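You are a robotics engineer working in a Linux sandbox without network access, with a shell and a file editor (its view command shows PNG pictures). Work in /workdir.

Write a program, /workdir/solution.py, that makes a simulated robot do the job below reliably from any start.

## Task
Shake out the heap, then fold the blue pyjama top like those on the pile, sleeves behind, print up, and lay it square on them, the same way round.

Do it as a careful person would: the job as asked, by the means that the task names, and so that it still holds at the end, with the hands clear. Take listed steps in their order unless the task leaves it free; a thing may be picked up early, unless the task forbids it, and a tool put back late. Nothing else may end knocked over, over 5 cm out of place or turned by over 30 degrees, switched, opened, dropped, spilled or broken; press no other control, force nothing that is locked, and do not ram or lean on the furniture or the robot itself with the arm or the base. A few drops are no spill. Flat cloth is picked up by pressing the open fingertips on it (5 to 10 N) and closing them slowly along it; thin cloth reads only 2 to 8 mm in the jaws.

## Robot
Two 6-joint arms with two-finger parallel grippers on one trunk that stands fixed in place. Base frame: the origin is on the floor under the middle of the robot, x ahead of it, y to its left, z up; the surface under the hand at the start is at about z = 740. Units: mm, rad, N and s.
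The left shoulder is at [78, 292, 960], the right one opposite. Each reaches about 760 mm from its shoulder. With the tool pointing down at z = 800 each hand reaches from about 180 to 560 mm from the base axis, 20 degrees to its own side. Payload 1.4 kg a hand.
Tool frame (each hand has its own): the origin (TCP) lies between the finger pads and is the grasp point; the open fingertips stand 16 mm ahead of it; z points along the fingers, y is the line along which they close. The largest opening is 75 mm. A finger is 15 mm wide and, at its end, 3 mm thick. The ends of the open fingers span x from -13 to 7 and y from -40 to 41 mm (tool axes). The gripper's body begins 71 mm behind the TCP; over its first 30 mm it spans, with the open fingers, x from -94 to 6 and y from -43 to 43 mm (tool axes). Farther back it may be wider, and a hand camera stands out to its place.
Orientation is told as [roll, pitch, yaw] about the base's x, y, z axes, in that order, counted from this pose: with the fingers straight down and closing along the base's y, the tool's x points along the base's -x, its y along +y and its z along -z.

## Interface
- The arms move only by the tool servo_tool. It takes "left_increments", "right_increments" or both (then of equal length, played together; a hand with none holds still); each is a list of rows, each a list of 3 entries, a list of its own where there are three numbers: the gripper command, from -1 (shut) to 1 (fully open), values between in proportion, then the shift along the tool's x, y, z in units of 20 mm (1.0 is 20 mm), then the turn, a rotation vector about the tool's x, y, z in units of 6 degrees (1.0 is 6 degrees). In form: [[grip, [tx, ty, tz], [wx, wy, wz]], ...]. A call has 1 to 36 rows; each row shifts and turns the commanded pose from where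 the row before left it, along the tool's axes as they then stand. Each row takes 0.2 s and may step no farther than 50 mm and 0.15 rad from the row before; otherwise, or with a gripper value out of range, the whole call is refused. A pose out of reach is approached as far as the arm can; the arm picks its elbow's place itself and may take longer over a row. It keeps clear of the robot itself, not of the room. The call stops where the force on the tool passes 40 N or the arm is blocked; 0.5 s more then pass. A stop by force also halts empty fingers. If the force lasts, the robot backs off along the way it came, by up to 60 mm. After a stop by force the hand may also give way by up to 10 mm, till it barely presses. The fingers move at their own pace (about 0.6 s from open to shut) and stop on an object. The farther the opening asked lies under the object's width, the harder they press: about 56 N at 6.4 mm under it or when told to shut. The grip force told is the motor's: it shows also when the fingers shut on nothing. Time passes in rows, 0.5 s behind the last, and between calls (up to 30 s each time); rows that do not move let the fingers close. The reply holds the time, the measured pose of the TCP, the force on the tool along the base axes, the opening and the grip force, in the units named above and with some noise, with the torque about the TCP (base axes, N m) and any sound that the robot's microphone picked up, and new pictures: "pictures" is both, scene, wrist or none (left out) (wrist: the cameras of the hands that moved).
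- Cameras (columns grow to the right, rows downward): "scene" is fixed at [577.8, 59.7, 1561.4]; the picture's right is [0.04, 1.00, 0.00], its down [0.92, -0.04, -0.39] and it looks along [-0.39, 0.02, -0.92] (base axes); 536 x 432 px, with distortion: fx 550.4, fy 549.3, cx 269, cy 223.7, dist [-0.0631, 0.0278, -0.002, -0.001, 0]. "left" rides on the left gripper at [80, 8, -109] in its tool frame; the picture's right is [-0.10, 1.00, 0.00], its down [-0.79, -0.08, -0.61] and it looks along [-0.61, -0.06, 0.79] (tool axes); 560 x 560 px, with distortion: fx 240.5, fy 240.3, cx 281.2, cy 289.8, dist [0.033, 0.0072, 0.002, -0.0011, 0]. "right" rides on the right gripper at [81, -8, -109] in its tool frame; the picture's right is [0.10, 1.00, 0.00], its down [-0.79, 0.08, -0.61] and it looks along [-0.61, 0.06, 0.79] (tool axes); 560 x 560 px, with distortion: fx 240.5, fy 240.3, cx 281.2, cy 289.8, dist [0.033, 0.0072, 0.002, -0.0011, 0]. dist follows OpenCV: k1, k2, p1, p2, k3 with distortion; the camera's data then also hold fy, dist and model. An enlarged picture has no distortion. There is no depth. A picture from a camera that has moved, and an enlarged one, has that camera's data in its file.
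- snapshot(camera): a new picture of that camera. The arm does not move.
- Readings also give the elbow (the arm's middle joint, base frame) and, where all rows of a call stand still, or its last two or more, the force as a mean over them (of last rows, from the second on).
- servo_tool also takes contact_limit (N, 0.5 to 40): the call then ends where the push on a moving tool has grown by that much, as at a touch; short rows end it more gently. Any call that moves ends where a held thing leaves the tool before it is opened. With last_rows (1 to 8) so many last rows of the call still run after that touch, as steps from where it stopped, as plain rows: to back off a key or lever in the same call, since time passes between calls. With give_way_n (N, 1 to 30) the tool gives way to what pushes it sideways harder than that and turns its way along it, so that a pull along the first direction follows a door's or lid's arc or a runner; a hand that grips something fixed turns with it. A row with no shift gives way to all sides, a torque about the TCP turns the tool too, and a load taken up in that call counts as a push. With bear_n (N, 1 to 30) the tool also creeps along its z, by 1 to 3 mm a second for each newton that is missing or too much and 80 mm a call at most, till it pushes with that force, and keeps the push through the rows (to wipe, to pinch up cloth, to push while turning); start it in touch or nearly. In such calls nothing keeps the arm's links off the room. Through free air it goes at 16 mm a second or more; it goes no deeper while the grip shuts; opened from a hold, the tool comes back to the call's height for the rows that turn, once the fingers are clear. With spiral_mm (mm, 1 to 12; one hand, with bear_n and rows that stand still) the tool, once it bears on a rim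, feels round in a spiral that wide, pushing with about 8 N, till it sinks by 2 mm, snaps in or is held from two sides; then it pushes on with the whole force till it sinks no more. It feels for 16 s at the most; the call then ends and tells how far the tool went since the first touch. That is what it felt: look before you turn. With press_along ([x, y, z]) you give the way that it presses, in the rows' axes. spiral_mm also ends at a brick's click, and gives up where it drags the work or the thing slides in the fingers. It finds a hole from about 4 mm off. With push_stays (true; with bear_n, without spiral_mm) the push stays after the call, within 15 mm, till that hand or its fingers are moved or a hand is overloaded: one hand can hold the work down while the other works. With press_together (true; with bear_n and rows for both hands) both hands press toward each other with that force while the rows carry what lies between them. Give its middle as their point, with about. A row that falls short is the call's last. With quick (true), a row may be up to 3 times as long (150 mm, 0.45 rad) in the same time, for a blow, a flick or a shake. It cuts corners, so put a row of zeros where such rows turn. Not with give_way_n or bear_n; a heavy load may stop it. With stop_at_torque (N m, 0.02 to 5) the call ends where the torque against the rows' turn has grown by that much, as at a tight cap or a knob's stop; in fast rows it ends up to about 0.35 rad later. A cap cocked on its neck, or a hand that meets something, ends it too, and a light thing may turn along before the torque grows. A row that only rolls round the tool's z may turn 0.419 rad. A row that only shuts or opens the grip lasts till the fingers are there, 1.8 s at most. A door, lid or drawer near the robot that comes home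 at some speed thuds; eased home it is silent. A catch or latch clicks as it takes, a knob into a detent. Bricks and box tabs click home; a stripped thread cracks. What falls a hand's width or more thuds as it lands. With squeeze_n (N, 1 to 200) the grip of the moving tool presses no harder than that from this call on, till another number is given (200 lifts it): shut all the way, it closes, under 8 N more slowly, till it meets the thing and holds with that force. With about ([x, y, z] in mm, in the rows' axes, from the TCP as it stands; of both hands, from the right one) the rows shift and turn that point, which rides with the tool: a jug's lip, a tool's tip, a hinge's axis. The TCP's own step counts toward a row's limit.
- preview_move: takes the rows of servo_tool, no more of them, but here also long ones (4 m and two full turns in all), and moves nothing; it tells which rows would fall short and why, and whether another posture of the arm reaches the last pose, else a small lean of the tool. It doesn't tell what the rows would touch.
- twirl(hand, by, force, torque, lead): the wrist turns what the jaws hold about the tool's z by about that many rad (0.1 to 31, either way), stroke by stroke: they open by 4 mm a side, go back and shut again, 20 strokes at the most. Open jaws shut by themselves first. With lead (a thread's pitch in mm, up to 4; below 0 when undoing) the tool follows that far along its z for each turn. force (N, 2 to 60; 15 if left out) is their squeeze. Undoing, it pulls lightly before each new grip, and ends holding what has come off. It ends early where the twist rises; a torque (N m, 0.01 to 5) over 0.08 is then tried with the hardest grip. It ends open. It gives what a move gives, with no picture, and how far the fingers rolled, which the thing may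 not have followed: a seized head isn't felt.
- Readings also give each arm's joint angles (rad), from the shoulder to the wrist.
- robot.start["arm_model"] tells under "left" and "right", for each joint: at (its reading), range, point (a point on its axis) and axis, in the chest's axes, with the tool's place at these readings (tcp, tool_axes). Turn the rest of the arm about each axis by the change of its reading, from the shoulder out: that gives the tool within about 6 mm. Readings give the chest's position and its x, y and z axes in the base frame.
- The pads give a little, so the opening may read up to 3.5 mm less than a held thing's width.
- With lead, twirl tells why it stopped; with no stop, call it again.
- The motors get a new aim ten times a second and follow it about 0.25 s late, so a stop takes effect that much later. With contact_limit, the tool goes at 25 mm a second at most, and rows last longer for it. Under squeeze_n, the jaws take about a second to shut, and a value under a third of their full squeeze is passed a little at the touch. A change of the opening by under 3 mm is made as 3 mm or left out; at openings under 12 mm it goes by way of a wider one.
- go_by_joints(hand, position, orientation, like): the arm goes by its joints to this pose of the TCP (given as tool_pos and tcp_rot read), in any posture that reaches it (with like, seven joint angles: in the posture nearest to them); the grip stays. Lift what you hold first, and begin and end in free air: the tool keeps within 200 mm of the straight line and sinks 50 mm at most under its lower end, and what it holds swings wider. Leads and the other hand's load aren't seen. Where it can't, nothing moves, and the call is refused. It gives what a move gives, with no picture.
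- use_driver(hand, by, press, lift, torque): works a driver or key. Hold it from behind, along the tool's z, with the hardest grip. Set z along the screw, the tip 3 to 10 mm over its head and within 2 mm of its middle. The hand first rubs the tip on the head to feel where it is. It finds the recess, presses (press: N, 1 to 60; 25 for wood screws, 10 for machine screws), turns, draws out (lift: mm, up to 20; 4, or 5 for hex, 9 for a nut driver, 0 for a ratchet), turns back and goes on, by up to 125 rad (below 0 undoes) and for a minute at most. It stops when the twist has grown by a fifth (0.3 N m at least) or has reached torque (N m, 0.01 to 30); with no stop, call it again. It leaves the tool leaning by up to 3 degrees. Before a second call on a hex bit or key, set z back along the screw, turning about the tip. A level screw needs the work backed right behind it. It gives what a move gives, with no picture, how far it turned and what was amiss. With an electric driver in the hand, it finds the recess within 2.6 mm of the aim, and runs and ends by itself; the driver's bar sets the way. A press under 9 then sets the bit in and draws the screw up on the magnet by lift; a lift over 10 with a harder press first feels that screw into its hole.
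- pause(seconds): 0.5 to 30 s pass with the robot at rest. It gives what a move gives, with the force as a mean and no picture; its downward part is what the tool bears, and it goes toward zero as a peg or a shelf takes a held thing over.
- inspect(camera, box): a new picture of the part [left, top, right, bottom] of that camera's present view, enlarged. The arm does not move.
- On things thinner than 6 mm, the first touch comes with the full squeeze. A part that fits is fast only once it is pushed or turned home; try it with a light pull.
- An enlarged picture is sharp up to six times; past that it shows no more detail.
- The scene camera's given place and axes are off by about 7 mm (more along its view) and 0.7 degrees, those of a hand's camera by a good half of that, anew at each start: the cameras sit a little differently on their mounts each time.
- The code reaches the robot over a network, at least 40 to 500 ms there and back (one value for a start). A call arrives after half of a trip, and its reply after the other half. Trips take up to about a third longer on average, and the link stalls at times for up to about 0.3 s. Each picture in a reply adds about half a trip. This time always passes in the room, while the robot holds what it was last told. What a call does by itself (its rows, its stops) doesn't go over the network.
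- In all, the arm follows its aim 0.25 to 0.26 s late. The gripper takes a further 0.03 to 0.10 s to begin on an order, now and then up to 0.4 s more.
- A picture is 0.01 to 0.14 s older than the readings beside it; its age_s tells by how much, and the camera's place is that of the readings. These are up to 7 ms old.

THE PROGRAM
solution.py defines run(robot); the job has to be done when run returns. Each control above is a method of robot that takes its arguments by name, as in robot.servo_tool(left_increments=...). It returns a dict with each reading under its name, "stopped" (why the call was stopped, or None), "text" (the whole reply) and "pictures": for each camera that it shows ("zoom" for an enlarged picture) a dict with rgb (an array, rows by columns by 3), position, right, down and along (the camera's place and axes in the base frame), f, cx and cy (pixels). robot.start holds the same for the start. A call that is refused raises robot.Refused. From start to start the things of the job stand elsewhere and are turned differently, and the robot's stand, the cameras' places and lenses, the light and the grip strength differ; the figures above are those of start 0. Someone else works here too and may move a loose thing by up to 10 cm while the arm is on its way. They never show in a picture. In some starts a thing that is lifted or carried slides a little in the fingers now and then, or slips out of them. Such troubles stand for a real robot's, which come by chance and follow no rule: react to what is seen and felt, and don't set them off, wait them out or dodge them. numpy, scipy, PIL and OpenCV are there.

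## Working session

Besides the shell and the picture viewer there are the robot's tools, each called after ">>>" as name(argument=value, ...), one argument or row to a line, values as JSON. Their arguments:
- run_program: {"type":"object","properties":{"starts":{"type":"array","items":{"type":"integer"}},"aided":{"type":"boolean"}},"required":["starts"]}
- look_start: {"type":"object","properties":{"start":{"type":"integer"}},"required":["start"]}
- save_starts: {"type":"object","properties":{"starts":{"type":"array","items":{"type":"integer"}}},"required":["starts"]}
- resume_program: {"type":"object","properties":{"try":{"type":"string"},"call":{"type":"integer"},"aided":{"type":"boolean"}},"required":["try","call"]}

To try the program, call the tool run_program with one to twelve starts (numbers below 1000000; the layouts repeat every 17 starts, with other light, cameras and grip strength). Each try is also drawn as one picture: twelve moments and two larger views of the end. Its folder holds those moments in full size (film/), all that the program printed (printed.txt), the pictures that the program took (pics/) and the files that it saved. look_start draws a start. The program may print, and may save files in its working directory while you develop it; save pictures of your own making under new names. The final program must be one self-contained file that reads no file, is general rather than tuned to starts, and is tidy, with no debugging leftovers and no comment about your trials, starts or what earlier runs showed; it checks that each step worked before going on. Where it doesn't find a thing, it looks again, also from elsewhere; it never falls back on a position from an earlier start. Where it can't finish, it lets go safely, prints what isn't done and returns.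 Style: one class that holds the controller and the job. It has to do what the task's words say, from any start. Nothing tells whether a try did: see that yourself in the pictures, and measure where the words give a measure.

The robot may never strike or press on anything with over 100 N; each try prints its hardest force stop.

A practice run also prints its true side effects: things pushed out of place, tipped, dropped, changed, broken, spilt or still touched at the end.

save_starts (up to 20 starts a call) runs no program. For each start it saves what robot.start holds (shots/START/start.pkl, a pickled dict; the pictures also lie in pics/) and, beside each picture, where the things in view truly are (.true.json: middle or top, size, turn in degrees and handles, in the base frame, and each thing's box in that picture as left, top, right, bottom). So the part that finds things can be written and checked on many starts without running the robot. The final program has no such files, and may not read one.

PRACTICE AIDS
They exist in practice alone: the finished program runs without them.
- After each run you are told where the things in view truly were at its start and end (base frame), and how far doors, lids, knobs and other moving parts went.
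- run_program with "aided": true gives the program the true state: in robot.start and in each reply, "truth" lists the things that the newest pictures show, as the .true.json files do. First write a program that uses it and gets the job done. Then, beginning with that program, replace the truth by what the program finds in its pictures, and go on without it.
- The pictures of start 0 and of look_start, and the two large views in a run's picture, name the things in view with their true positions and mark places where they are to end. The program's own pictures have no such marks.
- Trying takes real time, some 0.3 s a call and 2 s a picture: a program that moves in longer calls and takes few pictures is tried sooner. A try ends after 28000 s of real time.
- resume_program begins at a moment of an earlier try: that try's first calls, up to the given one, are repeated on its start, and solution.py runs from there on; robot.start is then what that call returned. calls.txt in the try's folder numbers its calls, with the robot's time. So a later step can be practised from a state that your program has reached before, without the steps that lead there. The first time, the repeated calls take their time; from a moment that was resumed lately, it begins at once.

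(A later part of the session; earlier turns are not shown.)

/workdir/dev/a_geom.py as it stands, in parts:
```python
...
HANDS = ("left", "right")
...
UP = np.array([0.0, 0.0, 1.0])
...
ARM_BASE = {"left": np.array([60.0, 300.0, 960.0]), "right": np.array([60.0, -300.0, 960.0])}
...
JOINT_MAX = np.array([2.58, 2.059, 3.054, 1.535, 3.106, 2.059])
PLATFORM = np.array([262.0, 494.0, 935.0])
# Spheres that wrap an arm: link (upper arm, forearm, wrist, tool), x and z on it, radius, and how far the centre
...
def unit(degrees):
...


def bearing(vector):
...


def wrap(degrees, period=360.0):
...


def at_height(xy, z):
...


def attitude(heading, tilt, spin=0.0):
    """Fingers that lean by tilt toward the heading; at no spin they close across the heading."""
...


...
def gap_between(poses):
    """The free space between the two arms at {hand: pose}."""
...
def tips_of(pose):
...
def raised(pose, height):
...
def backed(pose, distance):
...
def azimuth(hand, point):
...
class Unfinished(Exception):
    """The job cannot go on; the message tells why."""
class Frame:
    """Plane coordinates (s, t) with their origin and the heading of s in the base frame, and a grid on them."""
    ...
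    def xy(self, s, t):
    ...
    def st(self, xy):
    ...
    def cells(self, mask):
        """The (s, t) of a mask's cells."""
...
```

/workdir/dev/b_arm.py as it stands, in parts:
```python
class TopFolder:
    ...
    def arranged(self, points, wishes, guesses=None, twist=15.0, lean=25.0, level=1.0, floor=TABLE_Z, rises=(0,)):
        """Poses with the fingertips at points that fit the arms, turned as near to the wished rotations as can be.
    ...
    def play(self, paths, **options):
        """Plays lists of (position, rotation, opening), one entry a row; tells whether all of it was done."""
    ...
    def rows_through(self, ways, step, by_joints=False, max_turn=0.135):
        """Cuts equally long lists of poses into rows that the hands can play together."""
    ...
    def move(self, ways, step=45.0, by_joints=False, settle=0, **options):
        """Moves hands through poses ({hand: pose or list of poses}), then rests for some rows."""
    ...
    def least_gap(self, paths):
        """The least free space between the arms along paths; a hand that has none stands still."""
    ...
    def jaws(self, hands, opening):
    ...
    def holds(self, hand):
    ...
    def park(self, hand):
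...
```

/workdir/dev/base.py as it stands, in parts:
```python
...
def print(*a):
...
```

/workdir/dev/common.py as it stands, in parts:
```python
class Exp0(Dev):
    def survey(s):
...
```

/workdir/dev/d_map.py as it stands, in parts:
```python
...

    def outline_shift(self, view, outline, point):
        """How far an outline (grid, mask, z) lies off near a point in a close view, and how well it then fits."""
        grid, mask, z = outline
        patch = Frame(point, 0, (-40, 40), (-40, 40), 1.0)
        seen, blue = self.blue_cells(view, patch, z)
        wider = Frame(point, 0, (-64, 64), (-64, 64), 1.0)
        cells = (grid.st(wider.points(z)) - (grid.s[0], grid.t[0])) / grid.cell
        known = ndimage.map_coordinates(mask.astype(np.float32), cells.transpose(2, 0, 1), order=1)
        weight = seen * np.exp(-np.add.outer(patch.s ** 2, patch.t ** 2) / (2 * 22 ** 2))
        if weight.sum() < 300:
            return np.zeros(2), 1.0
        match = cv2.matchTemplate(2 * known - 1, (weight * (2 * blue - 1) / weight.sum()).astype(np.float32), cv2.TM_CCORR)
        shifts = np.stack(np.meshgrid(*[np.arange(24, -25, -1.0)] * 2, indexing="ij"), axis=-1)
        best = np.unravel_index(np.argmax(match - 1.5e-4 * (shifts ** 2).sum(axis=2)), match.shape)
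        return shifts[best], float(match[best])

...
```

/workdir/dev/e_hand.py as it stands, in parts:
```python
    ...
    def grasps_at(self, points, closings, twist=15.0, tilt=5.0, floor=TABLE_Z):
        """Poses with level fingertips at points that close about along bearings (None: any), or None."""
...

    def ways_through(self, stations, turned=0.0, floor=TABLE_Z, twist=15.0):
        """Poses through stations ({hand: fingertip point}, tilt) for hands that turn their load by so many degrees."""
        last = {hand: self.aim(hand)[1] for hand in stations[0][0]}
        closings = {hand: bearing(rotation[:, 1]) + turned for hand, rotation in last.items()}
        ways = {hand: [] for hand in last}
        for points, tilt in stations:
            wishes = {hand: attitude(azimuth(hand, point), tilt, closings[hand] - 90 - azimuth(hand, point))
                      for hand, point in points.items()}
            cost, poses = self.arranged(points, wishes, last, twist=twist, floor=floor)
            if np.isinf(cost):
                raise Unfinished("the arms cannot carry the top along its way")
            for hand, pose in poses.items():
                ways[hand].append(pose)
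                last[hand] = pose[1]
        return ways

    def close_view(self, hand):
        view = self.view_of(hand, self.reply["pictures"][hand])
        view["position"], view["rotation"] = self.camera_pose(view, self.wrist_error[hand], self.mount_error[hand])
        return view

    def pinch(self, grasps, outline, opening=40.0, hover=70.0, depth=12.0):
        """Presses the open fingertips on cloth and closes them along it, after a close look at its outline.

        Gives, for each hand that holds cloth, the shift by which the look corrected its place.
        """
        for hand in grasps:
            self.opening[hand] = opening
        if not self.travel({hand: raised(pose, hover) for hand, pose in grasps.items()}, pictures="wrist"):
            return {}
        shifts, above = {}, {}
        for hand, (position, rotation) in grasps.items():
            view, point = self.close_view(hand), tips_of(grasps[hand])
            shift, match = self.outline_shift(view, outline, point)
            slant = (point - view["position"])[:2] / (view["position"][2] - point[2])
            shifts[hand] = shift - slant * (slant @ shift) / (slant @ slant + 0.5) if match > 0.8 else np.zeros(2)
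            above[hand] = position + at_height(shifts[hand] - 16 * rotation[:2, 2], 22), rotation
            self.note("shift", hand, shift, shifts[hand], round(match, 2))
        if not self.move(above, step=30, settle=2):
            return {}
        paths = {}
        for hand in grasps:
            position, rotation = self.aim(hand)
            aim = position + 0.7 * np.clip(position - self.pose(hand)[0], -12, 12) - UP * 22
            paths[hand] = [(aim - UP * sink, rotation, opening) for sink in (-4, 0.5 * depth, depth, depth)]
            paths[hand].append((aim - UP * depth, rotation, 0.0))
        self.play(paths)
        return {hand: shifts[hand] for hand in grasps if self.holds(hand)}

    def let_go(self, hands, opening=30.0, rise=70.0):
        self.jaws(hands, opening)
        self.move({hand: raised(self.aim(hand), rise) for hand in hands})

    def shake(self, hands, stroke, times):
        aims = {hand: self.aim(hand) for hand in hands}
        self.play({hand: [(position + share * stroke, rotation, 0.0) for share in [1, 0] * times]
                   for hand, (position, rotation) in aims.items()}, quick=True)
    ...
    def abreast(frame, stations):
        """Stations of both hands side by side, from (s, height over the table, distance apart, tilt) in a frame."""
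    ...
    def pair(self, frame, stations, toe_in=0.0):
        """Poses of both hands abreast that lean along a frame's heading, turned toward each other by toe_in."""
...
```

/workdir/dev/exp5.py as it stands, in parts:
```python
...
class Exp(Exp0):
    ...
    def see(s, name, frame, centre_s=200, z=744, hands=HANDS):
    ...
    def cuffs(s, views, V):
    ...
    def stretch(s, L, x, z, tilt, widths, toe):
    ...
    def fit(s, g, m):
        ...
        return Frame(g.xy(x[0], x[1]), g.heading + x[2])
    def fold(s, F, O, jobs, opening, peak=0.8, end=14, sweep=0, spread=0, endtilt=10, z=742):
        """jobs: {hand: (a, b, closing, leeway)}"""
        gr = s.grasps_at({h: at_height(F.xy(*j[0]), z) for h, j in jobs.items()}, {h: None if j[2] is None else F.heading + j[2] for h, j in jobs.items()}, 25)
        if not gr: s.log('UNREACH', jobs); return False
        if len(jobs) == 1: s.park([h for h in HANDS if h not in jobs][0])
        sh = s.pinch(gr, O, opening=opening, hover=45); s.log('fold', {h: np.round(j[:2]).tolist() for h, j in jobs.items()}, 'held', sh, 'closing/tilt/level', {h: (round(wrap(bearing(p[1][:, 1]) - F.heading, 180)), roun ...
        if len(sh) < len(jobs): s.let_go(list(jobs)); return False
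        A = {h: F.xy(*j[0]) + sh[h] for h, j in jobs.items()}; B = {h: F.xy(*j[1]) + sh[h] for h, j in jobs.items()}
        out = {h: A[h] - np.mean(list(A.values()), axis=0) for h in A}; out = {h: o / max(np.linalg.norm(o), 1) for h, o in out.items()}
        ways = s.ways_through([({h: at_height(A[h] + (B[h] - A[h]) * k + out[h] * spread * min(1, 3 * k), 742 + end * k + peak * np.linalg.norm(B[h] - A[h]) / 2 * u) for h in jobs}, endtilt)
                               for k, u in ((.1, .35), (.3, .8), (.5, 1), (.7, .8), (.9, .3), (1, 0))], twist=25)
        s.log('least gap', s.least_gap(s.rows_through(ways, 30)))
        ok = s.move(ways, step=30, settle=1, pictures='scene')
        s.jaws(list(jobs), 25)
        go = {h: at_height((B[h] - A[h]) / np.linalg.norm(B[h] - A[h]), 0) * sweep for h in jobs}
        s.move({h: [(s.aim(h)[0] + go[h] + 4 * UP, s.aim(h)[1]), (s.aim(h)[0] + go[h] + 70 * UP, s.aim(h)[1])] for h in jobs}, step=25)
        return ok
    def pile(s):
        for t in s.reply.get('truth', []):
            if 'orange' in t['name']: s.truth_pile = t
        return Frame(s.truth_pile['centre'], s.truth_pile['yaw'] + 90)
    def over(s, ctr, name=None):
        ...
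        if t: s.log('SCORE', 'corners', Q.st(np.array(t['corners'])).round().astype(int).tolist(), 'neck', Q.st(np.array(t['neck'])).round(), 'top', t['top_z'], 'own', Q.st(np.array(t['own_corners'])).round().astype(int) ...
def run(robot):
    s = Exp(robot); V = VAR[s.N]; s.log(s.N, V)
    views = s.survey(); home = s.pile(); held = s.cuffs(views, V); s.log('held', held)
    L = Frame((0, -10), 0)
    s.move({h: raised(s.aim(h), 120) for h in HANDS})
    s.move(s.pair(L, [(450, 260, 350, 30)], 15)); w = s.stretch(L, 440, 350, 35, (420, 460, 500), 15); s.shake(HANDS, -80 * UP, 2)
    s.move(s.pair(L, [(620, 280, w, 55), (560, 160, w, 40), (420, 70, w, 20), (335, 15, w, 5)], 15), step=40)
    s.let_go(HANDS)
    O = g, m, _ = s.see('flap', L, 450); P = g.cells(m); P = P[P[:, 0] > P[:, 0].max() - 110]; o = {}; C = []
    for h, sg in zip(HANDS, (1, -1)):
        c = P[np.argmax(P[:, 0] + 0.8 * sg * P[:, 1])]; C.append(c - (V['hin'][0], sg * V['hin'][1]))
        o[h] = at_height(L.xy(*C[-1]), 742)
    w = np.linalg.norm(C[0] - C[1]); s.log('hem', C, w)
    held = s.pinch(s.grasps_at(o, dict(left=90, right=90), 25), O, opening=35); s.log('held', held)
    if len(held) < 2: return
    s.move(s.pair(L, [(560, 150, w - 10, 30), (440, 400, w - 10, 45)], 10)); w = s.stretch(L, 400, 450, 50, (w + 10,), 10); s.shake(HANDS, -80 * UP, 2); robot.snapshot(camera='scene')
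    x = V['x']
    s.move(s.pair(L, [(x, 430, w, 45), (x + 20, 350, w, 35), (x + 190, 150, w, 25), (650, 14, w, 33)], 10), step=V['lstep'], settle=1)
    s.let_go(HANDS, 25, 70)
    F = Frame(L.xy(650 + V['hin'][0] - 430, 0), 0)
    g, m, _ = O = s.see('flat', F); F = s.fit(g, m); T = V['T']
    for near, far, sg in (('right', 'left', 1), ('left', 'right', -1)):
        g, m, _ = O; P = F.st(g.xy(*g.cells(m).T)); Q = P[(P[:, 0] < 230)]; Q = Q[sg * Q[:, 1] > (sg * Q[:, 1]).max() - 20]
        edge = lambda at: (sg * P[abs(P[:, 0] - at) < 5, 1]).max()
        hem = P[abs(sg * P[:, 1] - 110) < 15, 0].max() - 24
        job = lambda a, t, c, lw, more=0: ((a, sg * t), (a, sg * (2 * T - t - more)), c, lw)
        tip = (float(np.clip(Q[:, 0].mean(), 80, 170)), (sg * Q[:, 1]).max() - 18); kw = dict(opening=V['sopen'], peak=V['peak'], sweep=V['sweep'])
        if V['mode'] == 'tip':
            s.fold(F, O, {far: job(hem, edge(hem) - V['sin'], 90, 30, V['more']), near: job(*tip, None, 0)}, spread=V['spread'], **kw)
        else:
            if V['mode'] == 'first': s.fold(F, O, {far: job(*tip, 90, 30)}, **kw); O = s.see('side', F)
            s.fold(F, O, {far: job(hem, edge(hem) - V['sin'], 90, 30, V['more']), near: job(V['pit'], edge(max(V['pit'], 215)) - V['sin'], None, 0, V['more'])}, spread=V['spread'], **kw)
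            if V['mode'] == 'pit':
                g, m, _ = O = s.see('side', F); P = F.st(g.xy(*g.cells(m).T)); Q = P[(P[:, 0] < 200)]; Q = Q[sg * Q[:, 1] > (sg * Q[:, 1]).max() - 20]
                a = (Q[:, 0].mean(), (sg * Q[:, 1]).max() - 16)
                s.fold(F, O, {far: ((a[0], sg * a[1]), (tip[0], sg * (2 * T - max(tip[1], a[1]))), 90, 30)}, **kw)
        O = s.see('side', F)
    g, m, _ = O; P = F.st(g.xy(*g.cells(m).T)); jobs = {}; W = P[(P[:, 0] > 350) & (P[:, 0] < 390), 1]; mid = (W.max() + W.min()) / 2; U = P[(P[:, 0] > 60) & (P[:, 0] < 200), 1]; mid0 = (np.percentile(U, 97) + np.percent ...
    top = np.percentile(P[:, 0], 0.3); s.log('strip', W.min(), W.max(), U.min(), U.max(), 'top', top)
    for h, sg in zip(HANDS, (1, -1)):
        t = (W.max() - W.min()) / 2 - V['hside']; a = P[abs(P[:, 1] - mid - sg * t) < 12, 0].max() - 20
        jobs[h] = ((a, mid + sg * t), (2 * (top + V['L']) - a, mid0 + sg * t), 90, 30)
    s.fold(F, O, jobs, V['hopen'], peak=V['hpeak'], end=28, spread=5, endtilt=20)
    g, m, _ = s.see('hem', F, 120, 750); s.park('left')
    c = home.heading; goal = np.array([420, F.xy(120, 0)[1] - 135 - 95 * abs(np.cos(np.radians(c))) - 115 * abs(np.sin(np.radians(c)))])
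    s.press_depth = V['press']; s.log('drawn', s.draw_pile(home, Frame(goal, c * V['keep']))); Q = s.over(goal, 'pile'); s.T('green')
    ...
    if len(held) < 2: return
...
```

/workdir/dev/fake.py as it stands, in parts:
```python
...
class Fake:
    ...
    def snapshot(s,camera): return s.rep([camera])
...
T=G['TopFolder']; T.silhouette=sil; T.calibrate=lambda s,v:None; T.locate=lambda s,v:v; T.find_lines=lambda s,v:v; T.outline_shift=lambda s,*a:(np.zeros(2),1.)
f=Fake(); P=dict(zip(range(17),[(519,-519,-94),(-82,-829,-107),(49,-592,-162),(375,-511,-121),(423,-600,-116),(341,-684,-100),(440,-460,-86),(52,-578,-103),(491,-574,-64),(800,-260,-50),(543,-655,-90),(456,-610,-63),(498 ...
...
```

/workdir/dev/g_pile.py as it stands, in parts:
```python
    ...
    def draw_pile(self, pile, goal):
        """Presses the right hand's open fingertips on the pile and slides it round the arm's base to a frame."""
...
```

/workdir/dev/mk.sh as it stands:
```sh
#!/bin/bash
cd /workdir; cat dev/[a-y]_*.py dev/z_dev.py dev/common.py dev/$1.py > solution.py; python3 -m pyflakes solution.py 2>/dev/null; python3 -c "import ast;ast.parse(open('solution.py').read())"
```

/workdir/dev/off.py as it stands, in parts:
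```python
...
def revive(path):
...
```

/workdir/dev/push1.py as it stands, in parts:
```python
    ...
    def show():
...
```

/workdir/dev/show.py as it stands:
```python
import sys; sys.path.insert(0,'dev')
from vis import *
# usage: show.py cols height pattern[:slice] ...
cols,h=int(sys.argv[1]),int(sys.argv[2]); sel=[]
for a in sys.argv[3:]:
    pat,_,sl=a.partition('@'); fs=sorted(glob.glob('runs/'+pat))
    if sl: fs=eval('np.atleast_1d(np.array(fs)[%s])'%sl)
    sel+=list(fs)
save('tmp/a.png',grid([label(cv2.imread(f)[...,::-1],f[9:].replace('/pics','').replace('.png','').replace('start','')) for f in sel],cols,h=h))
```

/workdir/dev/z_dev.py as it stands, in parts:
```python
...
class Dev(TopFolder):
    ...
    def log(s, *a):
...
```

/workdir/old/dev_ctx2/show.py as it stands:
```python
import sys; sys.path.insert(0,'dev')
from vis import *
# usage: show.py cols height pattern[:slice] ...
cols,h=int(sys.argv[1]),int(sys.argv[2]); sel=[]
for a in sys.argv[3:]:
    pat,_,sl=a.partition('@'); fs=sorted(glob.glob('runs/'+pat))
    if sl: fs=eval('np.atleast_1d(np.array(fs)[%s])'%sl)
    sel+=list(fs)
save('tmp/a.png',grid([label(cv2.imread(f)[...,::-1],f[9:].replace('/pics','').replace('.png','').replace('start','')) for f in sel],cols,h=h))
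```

```bash
cd /workdir; export OMP_NUM_THREADS=1; ls runs/019_start22/pics | grep png | tr '\n' ' '; python3 dev/show.py 3 520 '019_start22/pics/031_scene.png' '019_start22/pics/023_left.png' '019_start22/pics/037_left.png' '019_start22/pics/037_right.png' '019_start22/pics/036_left.png' '019_start22/pics/005_left.png'
```

```text
000_left.png 000_right.png 000_scene.png 001_left.png 001_right.png 002_left.png 002_right.png 004_left.png 004_right.png 005_left.png 005_right.png 022_left.png 022_right.png 023_left.png 023_right.png 031_scene.png 036_left.png 036_right.png 037_left.png 037_right.png 042_scene.png 045_left.png 045_right.png 048_left.png 053_scene.png 057_left.png 057_right.png 058_left.png 058_right.png 063_scene.png 066_left.png 066_right.png 069_right.png 073_scene.png 076_left.png 076_right.png 077_left.png 077_right.png 081_scene.png 084_left.png 084_right.png 094_right.png 095_left.png 095_right.png 096_left.png 096_right.png 
```

View /workdir/tmp/a.png

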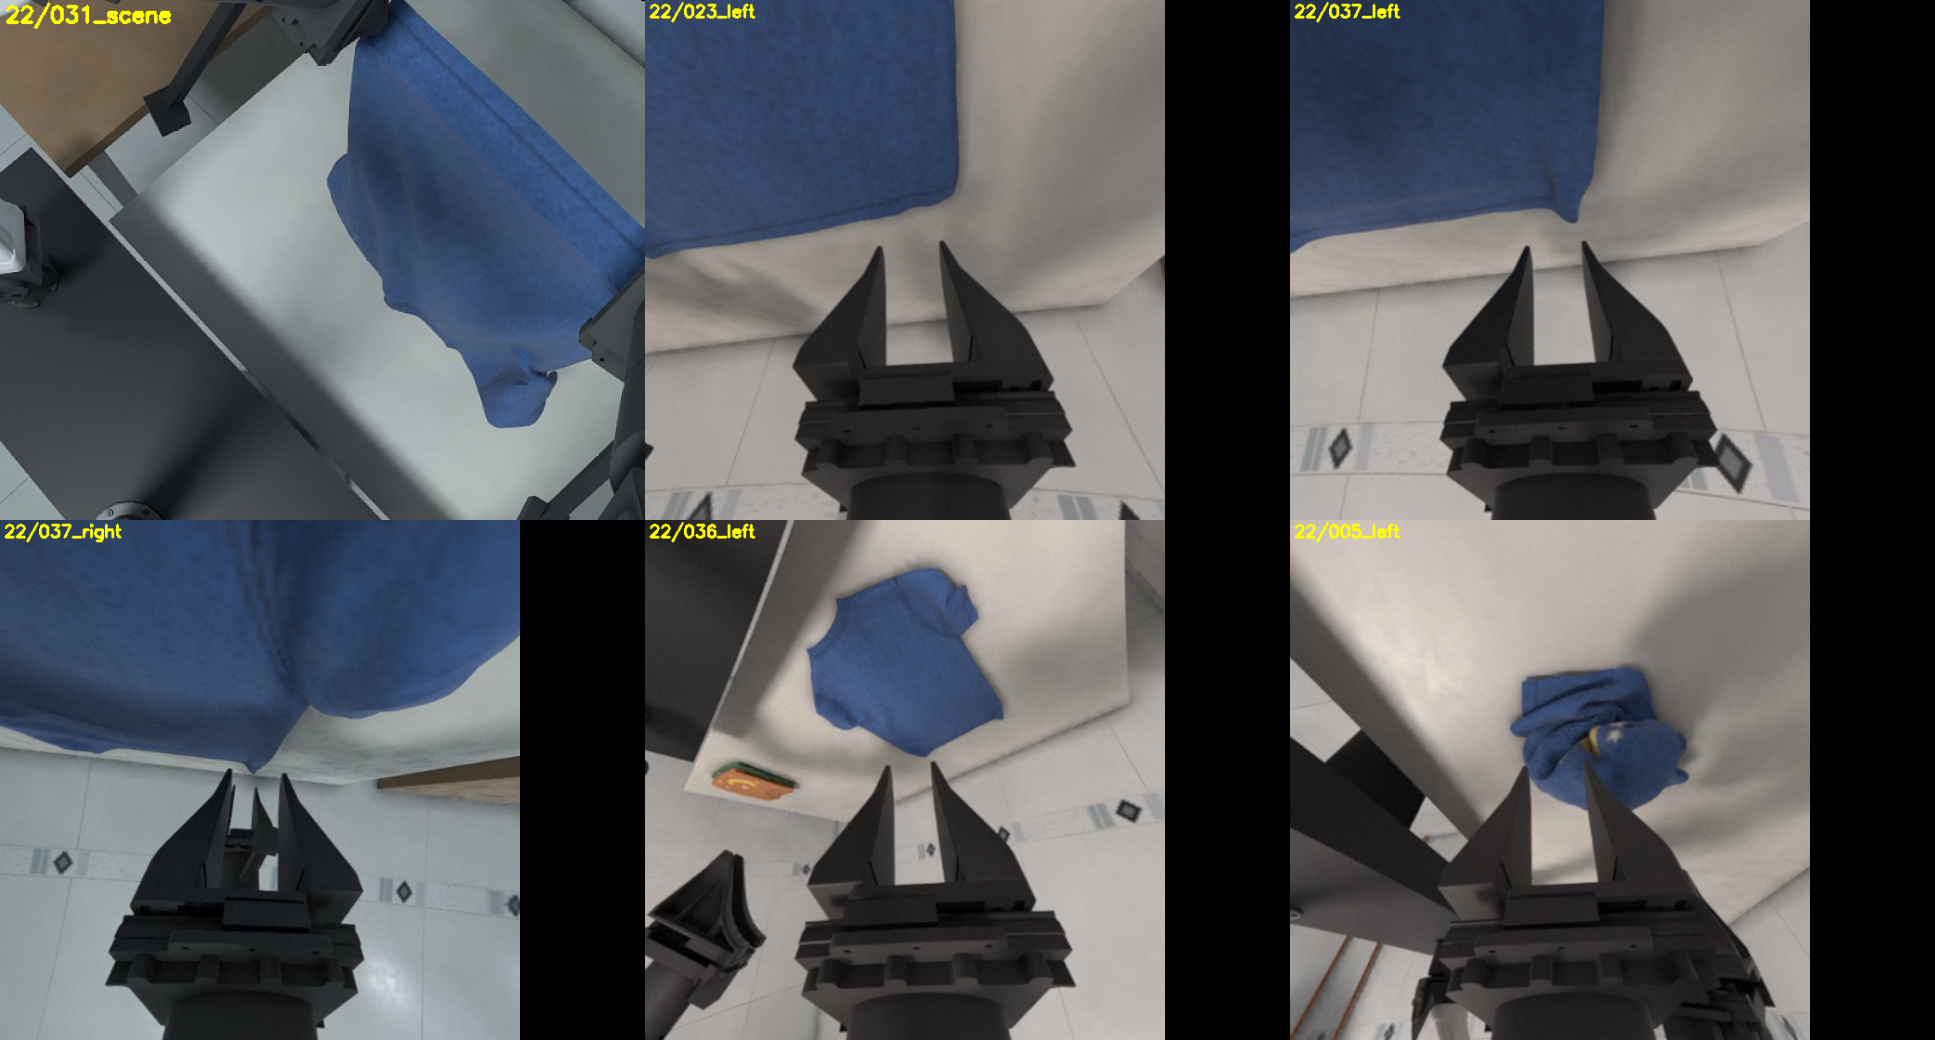

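```bash
cd /workdir; cat dev/off.py dev/fake.py; cat > tmp/k1.py <<'E'
exec(open('/workdir/dev/off.py').read())
s,d=revive('tmp/sv3.pkl')
for h in HANDS: s.wrist_error[h]=np.zeros(6)
def desc(gr,ref):
    if not gr: return '   --   '
    return ' '.join('%2d/%3d'%(np.degrees(np.arccos(-p[1][2,2])),wrap(bearing(p[1][:,1])-ref,180)) for p in gr.values())+' g%3d'%gap_between(gr)
for D in (30,45,60):
  print('mid pinch D',D)
  for x in (350,420,490):
    row=[]
    for y in (-100,0,100):
        G=Frame((x,y),D); row.append(desc(s.grasps_at({h:at_height(G.xy(0,sg*77),745) for h,sg in zip(HANDS,(1,-1))},dict(left=D,right=D),15),D))
    print(x,' | '.join(row))
for D in (30,45,60):
  print('line pinch D',D)
  for x in (450,500,550):
    row=[]
    for y in (-100,-30,40):
        G=Frame((x,y),D); row.append(desc(s.grasps_at(dict(left=at_height(G.xy(175,92),742),right=at_height(G.xy(-200,92),742)),dict(left=D+90,right=D+90),15),D+90))
    print(x,' | '.join(row))
E
OMP_NUM_THREADS=1 python3 tmp/k1.py
```

```text
import sys, glob, pickle, time, os; sys.path.insert(0,'/workdir/dev')
from vis import grid, label, save
src=''.join(open(f).read() for f in sorted(glob.glob('/workdir/dev/[a-y]_*.py'))); exec(compile(src,'core','exec'))
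np.set_printoptions(precision=1, suppress=True, linewidth=200)
def revive(path):
    d=pickle.load(open(glob.glob(path)[0],'rb')); s=TopFolder.__new__(TopFolder); s.seat_error={h:np.zeros(3) for h in HANDS}; s.__dict__.update(d['state']); return s,d
def plane(box,res,z):
    X,Y=np.meshgrid(np.arange(box[1],box[0],-res),np.arange(box[3],box[2],-res),indexing='ij'); return np.stack([X,Y,np.full(X.shape,z)],-1).astype(float)
def mosaic(s,views,box,res,z=740):
    P=plane(box,res,z); acc=np.zeros(P.shape); W=np.zeros(P.shape[:2])
    for v in views:
        u,w=s.project(v,P); im=cv2.remap(v['rgb'],u,w,cv2.INTER_LINEAR)*190
        ok=cv2.erode(((v['rgb'].max(-1)>0.36)|(v['rgb'].max(-1)>1.5*v['rgb'].min(-1)+0.02)).astype(np.uint8),np.ones((5,5)))
        ok=cv2.remap(ok,u,w,cv2.INTER_NEAREST)*1e9/np.linalg.norm(P-v['position'],axis=-1)**3
        acc+=im*ok[...,None]; W+=ok
    return (acc/np.maximum(W,1e-6)[...,None]).clip(0,255).astype(np.uint8)

def u8(v): return (v['rgb']*190).clip(0,255).astype(np.uint8)
def top(s,v,box,res,z=742): return cv2.remap(u8(v),*s.project(v,plane(box,res,z)),cv2.INTER_LINEAR)
def px(p,box,res): return (int(round((box[3]-p[1])/res)),int(round((box[1]-p[0])/res)))
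"""dry run of solution.py against a kinematic stand-in with recorded pictures (catches crashes only)"""
import sys, os, pickle, numpy as np
from scipy.spatial.transform import Rotation as Rot
N=int(sys.argv[1]); d=f'/workdir/tmp/dry_start{N}'; os.makedirs(d,exist_ok=True); os.chdir(d)
G={}; exec(compile(open('/workdir/solution.py').read(),'solution.py','exec'),G)
import cv2
st=pickle.load(open(f'/workdir/shots/{N%17}/start.pkl','rb')); R0=np.diag([-1.,1,-1])
class Fake:
    class Refused(Exception): pass
    def __init__(s):
        s.start=st; s.p={h:(np.array(st[h+'_tool_pos']),Rot.from_euler('xyz',st[h+'_tcp_rot']).as_matrix()@R0) for h in ('left','right')}; s.t=0; s.g=dict(left=75,right=75)
    def rep(s,cams=()):
        r=dict(st,text='',stopped=None,t=s.t,pictures={c:st['pictures'][c] for c in cams},truth=list(PILE))
        for h,(p,R) in s.p.items(): r[h+'_tool_pos']=p.tolist(); r[h+'_tcp_rot']=Rot.from_matrix(R@R0).as_euler('xyz').tolist(); r[h+'_finger_gap']=max(3,s.g[h])
        return r
    def servo_tool(s,pictures=None,quick=False,**k):
        for h in s.p:
            rows=k.get(h+'_increments')
            if not rows: continue
            assert len(rows)<=36; p,R=s.p[h]
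            for g,t,w in rows:
                assert np.linalg.norm(t)*20<=(150 if quick else 50) and np.linalg.norm(w)*np.radians(6)<=(.45 if quick else .15),(t,w)
                p=p+R@np.array(t)*20; R=R@Rot.from_rotvec(np.array(w)*np.radians(6)).as_matrix(); s.g[h]=(g+1)*37.5
                q=G['joints_for'](h,(p,R))
                if q is None or (q<G['JOINT_MIN']).any() or (q>G['JOINT_MAX']).any(): print('ROW OUT',s.t,h,p.round(),None if q is None else q.round(2))
            s.p[h]=p,R; n=len(rows)
        s.t+=n*.2+.5
        return s.rep(dict(both=('scene','left','right'),wrist=('left','right'),scene=('scene',)).get(pictures,()))
    def snapshot(s,camera): return s.rep([camera])
def sil(self,views,g,z):
    P=g.points(z); x,y=P[...,0],P[...,1]+10; self.k=getattr(self,'k',0)+1
    if self.k==1: return ((x-450+y-80)/90)**2+((x-450-y+80)/160)**2<1
    if self.k==2: return (x>350)&(x<560)&(abs(y)<150)
    shirt=((x>240+np.maximum(0.53*(abs(y)-53),0))&(x<668)&(abs(y)<153))|((x>330)&(x<420)&(abs(y)<220))
    if z==750: return shirt&(x<465)&(abs(y)<95)
    n=getattr(self,'sides',0); self.sides=n+1; per=1 if G['VAR'][N]['mode']=='tip' else 2
    return shirt&((y<95)|(n<per))&((y>-95)|(n<2*per))
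T=G['TopFolder']; T.silhouette=sil; T.calibrate=lambda s,v:None; T.locate=lambda s,v:v; T.find_lines=lambda s,v:v; T.outline_shift=lambda s,*a:(np.zeros(2),1.)
f=Fake(); P=dict(zip(range(17),[(519,-519,-94),(-82,-829,-107),(49,-592,-162),(375,-511,-121),(423,-600,-116),(341,-684,-100),(440,-460,-86),(52,-578,-103),(491,-574,-64),(800,-260,-50),(543,-655,-90),(456,-610,-63),(498,-571,-90),(501,-613,-68),(480,-676,-114),(409,-653,-103),(3,-598,-129)]))[N%17]; PILE=[dict(name='orange',centre=P[:2],yaw=P[2])]
E=G['Exp']; old=E.draw_pile; old2=E.push_plan
def draw(s,Q,goal): r=old(s,Q,goal); PILE[0]=dict(PILE[0],centre=list(goal.origin),yaw=goal.heading-90); return r
def plan(s,Q,home): r=old2(s,Q,home); PILE[0]=dict(PILE[0],centre=list(r[1].origin),yaw=r[1].heading-90); return r
E.draw_pile=draw; E.push_plan=plan
G['run'](f); print(N,'ok t',round(f.t))
mid pinch D 30
350 22/  0 17/ -2 g 44 | 19/  0 19/ -1 g 44 | 19/  0 19/ -1 g 44
420 20/  0 19/ -2 g 44 | 19/  0 19/ -2 g 44 | 19/  0 19/ -1 g 44
490 19/  0 19/ -2 g 44 | 16/  0 22/-11 g 44 |  6/  0 40/-21 g 57
mid pinch D 45
350 21/-12 19/ -4 g 44 | 21/-12 19/ -2 g 44 | 21/-12 18/ -2 g 44
420 23/  0 16/ -5 g 44 | 22/  0 17/ -2 g 44 | 14/  0 30/-20 g 44
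490 22/  0 17/-18 g 44 | 14/  0 33/-33 g 44 | 35/  1 34/ 36 g 42
mid pinch D 60
350 22/-31  5/ 40 g 41 | 19/-36 26/ -9 g 44 | 20/-35 28/-15 g 44
420 34/ -2  6/ 14 g 43 | 21/ -1 17/-11 g 44 | 32/ -2 20/ 39 g 42
490 44/ -3 11/ 26 g 43 | 43/ -3 20/ 31 g 43 | 35/ -3 34/ 36 g 42
line pinch D 30
450 18/-21 19/ 47 g 89 | 15/ -9 19/ 47 g 80 |  6/ -1 19/ 47 g 92
500 34/ -6 17/ 35 g147 | 25/ -3 17/ 35 g153 | 20/ -1 17/ 35 g121
550 46/-10 11/  1 g 94 | 35/-16 17/  4 g133 | 31/ -9 14/  4 g114
line pinch D 45
450  6/ -1 49/ 66 g224 |  6/ -1 49/ 67 g223 |  6/ -1 45/ 72 g192
500 22/ -4 20/ 10 g175 | 10/ -3 20/ 10 g176 |  6/ -1 20/ 10 g179
550 38/-11  6/  0 g131 | 28/ -5  6/  0 g124 | 22/ -2  6/  0 g119
line pinch D 60
450  6/ -1 15/ 13 g190 |  6/ -1 15/ 14 g173 |  6/ -1 15/ 14 g163
500  6/ -1  6/ -1 g160 |  6/ -1  6/  0 g146 |  6/ -1  6/  0 g137
550 25/-10  6/ -1 g149 |  9/ -3  9/ -1 g160 |  6/ -1  6/  0 g141
```

```bash
cd /workdir; python3 - <<'E'
import re
p='dev/e_hand.py'; t=open(p).read()
old=t[t.index("    def ways_through"):t.index("    def close_view")]
new='''    def ways_through(self, stations, turned=0.0, heading=None, twist=15.0):
        """Poses through stations ({hand: fingertip point}, tilt) for hands that turn their load by so many degrees.

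        The fingers lean toward the heading, or away from the arm's base.
        """
        last = {hand: self.aim(hand)[1] for hand in stations[0][0]}
        closings = {hand: bearing(rotation[:, 1]) + turned for hand, rotation in last.items()}
        ways = {hand: [] for hand in last}
        for points, tilt in stations:
            toward = {hand: azimuth(hand, point) if heading is None else heading for hand, point in points.items()}
            wishes = {hand: attitude(toward[hand], tilt, closings[hand] - 90 - toward[hand]) for hand in points}
            cost, poses = self.arranged(points, wishes, last, twist=twist)
            if np.isinf(cost):
                raise Unfinished("the arms cannot carry the top along its way %s" % points)
            for hand, pose in poses.items():
                ways[hand].append(pose)
                last[hand] = pose[1]
        return ways

'''
t=t.replace(old,new)
old=t[t.index("        paths = {}\n        for hand in grasps:"):t.index("    def let_go")]
new='''        paths = {}
        for hand in grasps:
            position, rotation = self.aim(hand)
            aim = position + at_height(0.7 * np.clip(position - self.pose(hand)[0], -12, 12), -22)
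            paths[hand] = [(aim - UP * sink, rotation, opening) for sink in (-4, 6, 12, 12)]
        if not self.play(paths):
            return {}
        for hand in grasps:
            position, rotation = self.aim(hand)
            give = np.sum((position - ARM_BASE[hand])[:2] ** 2) / ARM_STIFFNESS
            aim = at_height(position, self.pose(hand)[0][2] - np.clip(force * give, 9, 30))
            paths[hand] = [(aim, rotation, opening * share) for share in shares]
        self.play(paths)
        return {hand: shifts[hand] for hand in grasps if self.holds(hand)}

'''
t=t.replace(old,new).replace("hover=70.0, depth=12.0):","hover=70.0, force=5.5, shares=(1, 1, 0), spread=22):").replace("self.outline_shift(view, outline, point)","self.outline_shift(view, outline, point, spread)")
open(p,'w').write(t)
p='dev/a_geom.py'; t=open(p).read()
t=t.replace("PLATFORM = np","ARM_STIFFNESS = 65000.0  # N/mm downward, times the square of the reach\nPLATFORM = np",1); open(p,'w').write(t)
p='dev/d_map.py'; t=open(p).read()
t=t.replace("def outline_shift(self, view, outline, point):","def outline_shift(self, view, outline, point, spread):").replace('''        patch = Frame(point, 0, (-40, 40), (-40, 40), 1.0)''','''        patch = Frame(point, 0, *[(-2 * spread, 2 * spread)] * 2, 1.0)''').replace("wider = Frame(point, 0, (-64, 64), (-64, 64), 1.0)","wider = Frame(point, 0, *[(-2 * spread - 24, 2 * spread + 24)] * 2, 1.0)").replace("(2 * 22 ** 2)","(2 * spread ** 2)").replace("match - 1.5e-4 * (shifts","match - 3.3e-3 / spread * (shifts")
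open(p,'w').write(t)
t=open('dev/exp5.py').read()
head=t[:t.index("    def fold(")]+t[t.index("    def pile(s)"):t.index("def run(robot)")]
body='''def run(robot):
    s = Exp(robot); V = VAR[s.N]; s.log(s.N, V)
    views = s.survey(); home = s.pile(); held = s.cuffs(views, V); s.log('held', held)
    L = Frame((0, -10), 0)
    s.move({h: raised(s.aim(h), 120) for h in HANDS})
    s.move(s.pair(L, [(450, 260, 350, 30)], 15)); w = s.stretch(L, 440, 350, 35, (420, 460, 500), 15); s.shake(HANDS, -80 * UP, 2)
    s.move(s.pair(L, [(620, 280, w, 55), (560, 160, w, 40), (420, 70, w, 20), (335, 15, w, 5)], 15), step=40)
    s.let_go(HANDS)
    O = g, m, _ = s.see('flap', L, 450); P = g.cells(m); P = P[P[:, 0] > P[:, 0].max() - 110]; o = {}; C = []
    for h, sg in zip(HANDS, (1, -1)):
        c = P[np.argmax(P[:, 0] + 0.8 * sg * P[:, 1])]; C.append(c - (V['hin'][0], sg * V['hin'][1]))
        o[h] = at_height(L.xy(*C[-1]), 742)
    w = np.linalg.norm(C[0] - C[1]); s.log('hem', C, w)
    held = s.pinch(s.grasps_at(o, dict(left=90, right=90), 25), O, opening=35); s.log('held', held)
    if len(held) < 2: return
    s.move(s.pair(L, [(560, 150, w - 10, 30), (440, 400, w - 10, 45)], 10)); w = s.stretch(L, 400, 450, 50, (w + 10,), 10); s.shake(HANDS, -80 * UP, 2)
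    D = V['D']; G = Frame(V['hem'], D); far = V['far']
    ways = s.ways_through(s.abreast(G, [(far - 100, 450, w, 55), (far, 420, w, 60), (far - 10, 350, w, 55), (far * 0.5, 170, w, 40), (70, 60, w, 25), (20, 14, w, 15)]), D, twist=25); s.show('B', ways)
    s.move(ways, step=V['lstep'], settle=1)
    s.let_go(HANDS, 25, 70)
    F = Frame(G.xy(425, 0), D + 180)
    g, m, _ = O = s.see('flat', F); F = s.fit(g, m); T = V['T']; P = F.st(g.xy(*g.cells(m).T)); line = P[abs(P[:, 1] - T) < 6, 0]
    a = dict(right=line.min() + V['sin'], left=line.max() - V['hemin']); s.log('line', a)
    gr = s.grasps_at({h: at_height(F.xy(a[h], T), 742) for h in HANDS}, {h: F.heading + 90 for h in HANDS}, 15); s.show('line', {h: [gr[h]] for h in HANDS})
    held = s.pinch(gr, O, opening=V['lopen'], force=V['force'], shares=V['shares'], spread=36); s.log('held', held)
    if len(held) < 2: return
    w = a['left'] - a['right']; E = V['E']; S = Frame(V['strip'], E + 90); hr = V['hr']; end = -92 + V['lopen'] / 2 - V['pull']; N0 = Frame(F.xy((a['left'] + a['right']) / 2, T), F.heading - 90)
    turned = wrap(S.heading - N0.heading)
    s.move(s.ways_through(s.abreast(N0, [(5, 60, w, 10), (30, 200, w + 5, 20)]), twist=25), step=40)
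    ways = s.ways_through(s.abreast(S, [(-90, 345, w + V['taut'], 30)]), turned, twist=25); s.move(ways, settle=1); s.log('width', w, np.linalg.norm(np.subtract(*[tips_of(s.pose(h)) for h in HANDS])))
    w += V['taut']
    if V['shake']: s.shake(HANDS, -40 * UP, 1)
    robot.snapshot(camera='scene')
    rev = -92 + V['lopen'] / 2 + hr
    ways = s.ways_through(s.abreast(S, [(-80, 300, w, 30), (0, 235, w, 35), (rev + V['over'], hr, w, 45), (rev - V['flat'], hr - 2, w, 45), (rev - hr * 0.55 - V['flat'] / 2, hr * 0.5, w, 35), (end + 12, 28, w, V['etilt']), (end, 10, w, V['etilt'])]), heading=S.heading, twist=25); s.show('rev', ways)
    s.move(ways, step=V['rstep'], settle=1, pictures='scene')
    s.jaws(HANDS, V['ropen']); s.move({h: backed(s.aim(h), 25) for h in HANDS}, step=25); s.move({h: raised(s.aim(h), 60) for h in HANDS})
    F = Frame(Frame(V['strip'], E).xy(215, 0), E + 180)
    s.see('strip', F); s.park('left')
    c = home.heading * V['keep']; S2 = Frame(V['strip'], E + 90); half = 115 * abs(np.cos(np.radians(c - S2.heading))) + 95 * abs(np.sin(np.radians(c - S2.heading)))
    goal = np.array([430., 0]); goal[1] = (-92 - half - 25 - S2.st(goal)[0]) / np.sin(np.radians(S2.heading)); s.log('goal', goal)
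    s.press_depth = 26; s.log('drawn', s.draw_pile(home, Frame(goal, c))); Q = s.over(goal, 'pile'); s.T('green')
    g, m, _ = O = s.see('strip', F, z=748); P = g.cells(m); mids = [(a, np.mean([f(P[abs(P[:, 0] - a) < 6, 1]) for f in (np.min, np.max)])) for a in range(90, 360, 15)]
    k = np.polyfit(*np.array(mids).T, 1); F = Frame(F.xy(0, k[1]), F.heading + np.degrees(np.arctan(k[0]))); P = F.st(g.xy(*P.T)); top = np.percentile(P[:, 0], 0.3); a = top + V['L']; W = P[abs(P[:, 0] - a) < 20, 1]
    s.log('strip', 'top', top, 'end', P[:, 0].max(), 'widths', [(round(P[abs(P[:, 0] - b) < 4, 1].min()), round(P[abs(P[:, 0] - b) < 4, 1].max())) for b in top + np.arange(50, 400, 60)])
    C = dict(left=(a, W.min() + V['tside']), right=(a, W.max() - V['tside'])); w = C['right'][1] - C['left'][1]
    gr = s.grasps_at({h: at_height(F.xy(*C[h]), 746) for h in HANDS}, {h: F.heading for h in HANDS}, 15); s.show('mid', {h: [gr[h]] for h in HANDS})
    held = s.pinch(gr, O, opening=V['topen'], force=V['force'], shares=V['shares']); s.log('held', held, gap_between(gr))
    if len(held) < 2: return
    G = Frame(F.xy(a, (W.max() + W.min()) / 2), F.heading + 180); w += 4; r = V['topen'] / 2
    ways = s.ways_through(s.abreast(G, [(0, 100, w, 15), (0, 210, w, 25), (0, 300, w, 30)]), twist=25); s.log('gap', s.least_gap(s.rows_through(ways, 35))); s.move(ways, step=35, settle=1, pictures='scene')
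    ways = s.ways_through(s.abreast(Q, [(120, 300, w, 45), (115, 265 - r, w, 45), (45, 215 - r, w, 40), (-35, 150 - r, w, 35), (-100 + r, 85, w, V['pt']), (-114 + r, 57, w, V['pt'])]), wrap(Q.heading - G.heading), heading=Q.heading, twist=25); s.show('final', ways)
    s.move(ways, step=25, settle=1, pictures='scene')
    s.jaws(HANDS, V['ropen']); away = {h: at_height(unit(Q.heading + sg * 90), 0) for h, sg in zip(HANDS, (1, -1))}
    s.move({h: backed(s.aim(h), 30) for h in HANDS}, step=20)
    s.move(s.ways_through([({h: tips_of(s.aim(h)) + away[h] * 40 + UP * 70 for h in HANDS}, 10)], twist=40), step=30)
    s.park('left'); Q = s.over(Q.origin, 'end')
B = dict(linset=10, lturn=-40, hin=(20, 22), D=-45, hem=(385, 180), far=300, lstep=48, T=92, sin=16, hemin=16, lopen=36, force=5.5, shares=(1, 1, 0), E=-42, strip=(510, 70), hr=165, pull=0, taut=10, shake=0, over=15, flat=15, etilt=30, rstep=25, ropen=25, keep=0.5, L=226, tside=18, topen=45, pt=30)
SLOW = (1, 1, .8, .6, .4, .2, 0)
VAR = {3: dict(B), 5: dict(B, shake=1, shares=SLOW), 11: dict(B, hr=150, flat=25), 14: dict(B, hr=180, flat=5, over=0), 15: dict(B, lopen=50, topen=60, force=8),
       20: dict(B, pull=15, etilt=10, tside=10), 22: dict(B, D=-50, hem=(400, 200), lstep=35, tside=28), 28: dict(B, D=-40, far=280, hem=(400, 160), shares=SLOW, force=8, topen=35),
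       8: dict(B, rstep=15, etilt=45, pt=45), 13: dict(B, taut=20, shake=1, topen=70), 4: dict(B, sin=10, hemin=10, pt=10), 6: dict(B, sin=24, hemin=24, rstep=40, tside=8, topen=60)}
'''
head=head.replace("    def pile(s):","""    def show(s, name, ways):
        s.log(name, 'tilt/closing', {h: [(round(np.degrees(np.arccos(-p[1][2, 2]))), round(bearing(p[1][:, 1]))) for p in w] for h, w in ways.items()}, 'gap', round(s.least_gap(s.rows_through(ways, 35))) if len(ways['left']) > 1 else round(gap_between({h: w[0] for h, w in ways.items()})))
    def pile(s):""")
open('dev/exp6.py','w').write(head+body)
t=open('dev/fake.py').read()
old=t[t.index("    shirt=((x>240"):t.index("T=G['TopFolder']")]
t=t.replace(old,'''    a,b=np.meshgrid(g.s,g.t,indexing='ij'); shirt=((a>np.maximum(0.53*(abs(b)-53),0))&(a<428)&(abs(b)<153))|((a>90)&(a<180)&(abs(b)<220))
    return shirt if self.k==3 else shirt&(abs(b)<93)
''')
open('dev/fake.py','w').write(t)
E
sed -i 's/grep//' dev/mk.sh; dev/mk.sh exp6; export OMP_NUM_THREADS=1; for n in 3 22 28 13; do python3 dev/fake.py $n 2>&1 | tail -3; grep -E "tilt/|goal" tmp/dry_start$n/log.txt; done
```

```text
3 ok t 117
B tilt/closing {'left': [(68, 59), (80, 59), (68, 55), (41, 46), (25, 39), (15, 37)], 'right': [(47, 76), (54, 78), (52, 76), (36, 62), (30, 58), (14, 55)]} gap 113
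line tilt/closing {'left': [(7, 45)], 'right': [(24, 49)]} gap 121
rev tilt/closing {'left': [(20, 48), (23, 49), (38, 47), (38, 47), (45, 54), (28, 47), (26, 47)], 'right': [(38, 48), (44, 48), (63, 48), (56, 48), (36, 48), (27, 49), (26, 49)]} gap 124
goal [ 430.  -198.9]
mid tilt/closing {'left': [(13, -27)], 'right': [(29, 137)]} gap 44
final tilt/closing {'left': [(61, 2), (54, 2), (41, 6), (35, 6), (27, 3), (33, 3)], 'right': [(35, 153), (37, 155), (39, 159), (37, 160), (41, 159), (26, 157)]} gap 40
22 ok t 123
B tilt/closing {'left': [(71, 60), (81, 58), (69, 54), (40, 42), (26, 35), (15, 32)], 'right': [(52, 82), (53, 75), (51, 71), (36, 55), (30, 53), (14, 50)]} gap 109
line tilt/closing {'left': [(7, 40)], 'right': [(21, 44)]} gap 126
rev tilt/closing {'left': [(19, 43), (27, 41), (38, 39), (39, 39), (46, 51), (28, 41), (26, 41)], 'right': [(38, 45), (45, 44), (63, 43), (56, 44), (42, 44), (27, 45), (26, 45)]} gap 118
goal [ 430.  -210.6]
mid tilt/closing {'left': [(28, -17)], 'right': [(26, 139)]} gap 44
final tilt/closing {'left': [(63, 44), (57, 51), (42, 51), (36, 49), (31, 47), (48, 49)], 'right': [(34, 167), (41, 171), (42, 174), (39, 175), (35, 175), (21, 178)]} gap 39
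28 ok t 121
B tilt/closing {'left': [(68, 62), (80, 61), (68, 58), (41, 50), (25, 44), (15, 42)], 'right': [(50, 83), (50, 83), (51, 81), (37, 69), (23, 62), (14, 61)]} gap 118
line tilt/closing {'left': [(16, 51)], 'right': [(32, 65)]} gap 159
rev tilt/closing {'left': [(19, 52), (23, 53), (38, 52), (38, 52), (46, 57), (38, 49), (27, 51)], 'right': [(41, 71), (47, 75), (65, 78), (58, 76), (38, 73), (28, 73), (26, 73)]} gap 133
goal [ 430.  -215.3]
mid tilt/closing {'left': [(13, -27)], 'right': [(29, 137)]} gap 44
final tilt/closing {'left': [(58, 30), (53, 32), (41, 35), (35, 34), (42, 30), (28, 35)], 'right': [(36, 180), (37, -176), (39, -172), (36, -171), (27, -170), (33, -170)]} gap 29
13 ok t 121
B tilt/closing {'left': [(68, 59), (80, 59), (68, 55), (41, 46), (25, 39), (15, 37)], 'right': [(47, 76), (54, 78), (52, 76), (36, 62), (30, 58), (14, 55)]} gap 113
line tilt/closing {'left': [(7, 45)], 'right': [(24, 49)]} gap 121
rev tilt/closing {'left': [(19, 48), (23, 49), (38, 47), (38, 46), (46, 54), (38, 45), (27, 46)], 'right': [(38, 49), (45, 50), (64, 50), (57, 49), (37, 50), (27, 50), (26, 50)]} gap 133
goal [ 430.  -215.9]
mid tilt/closing {'left': [(13, -27)], 'right': [(29, 137)]} gap 44
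final tilt/closing {'left': [(58, 27), (51, 30), (40, 33), (35, 32), (31, 31), (31, 32)], 'right': [(36, 178), (38, -178), (39, -175), (37, -174), (33, -173), (33, -173)]} gap 30
```

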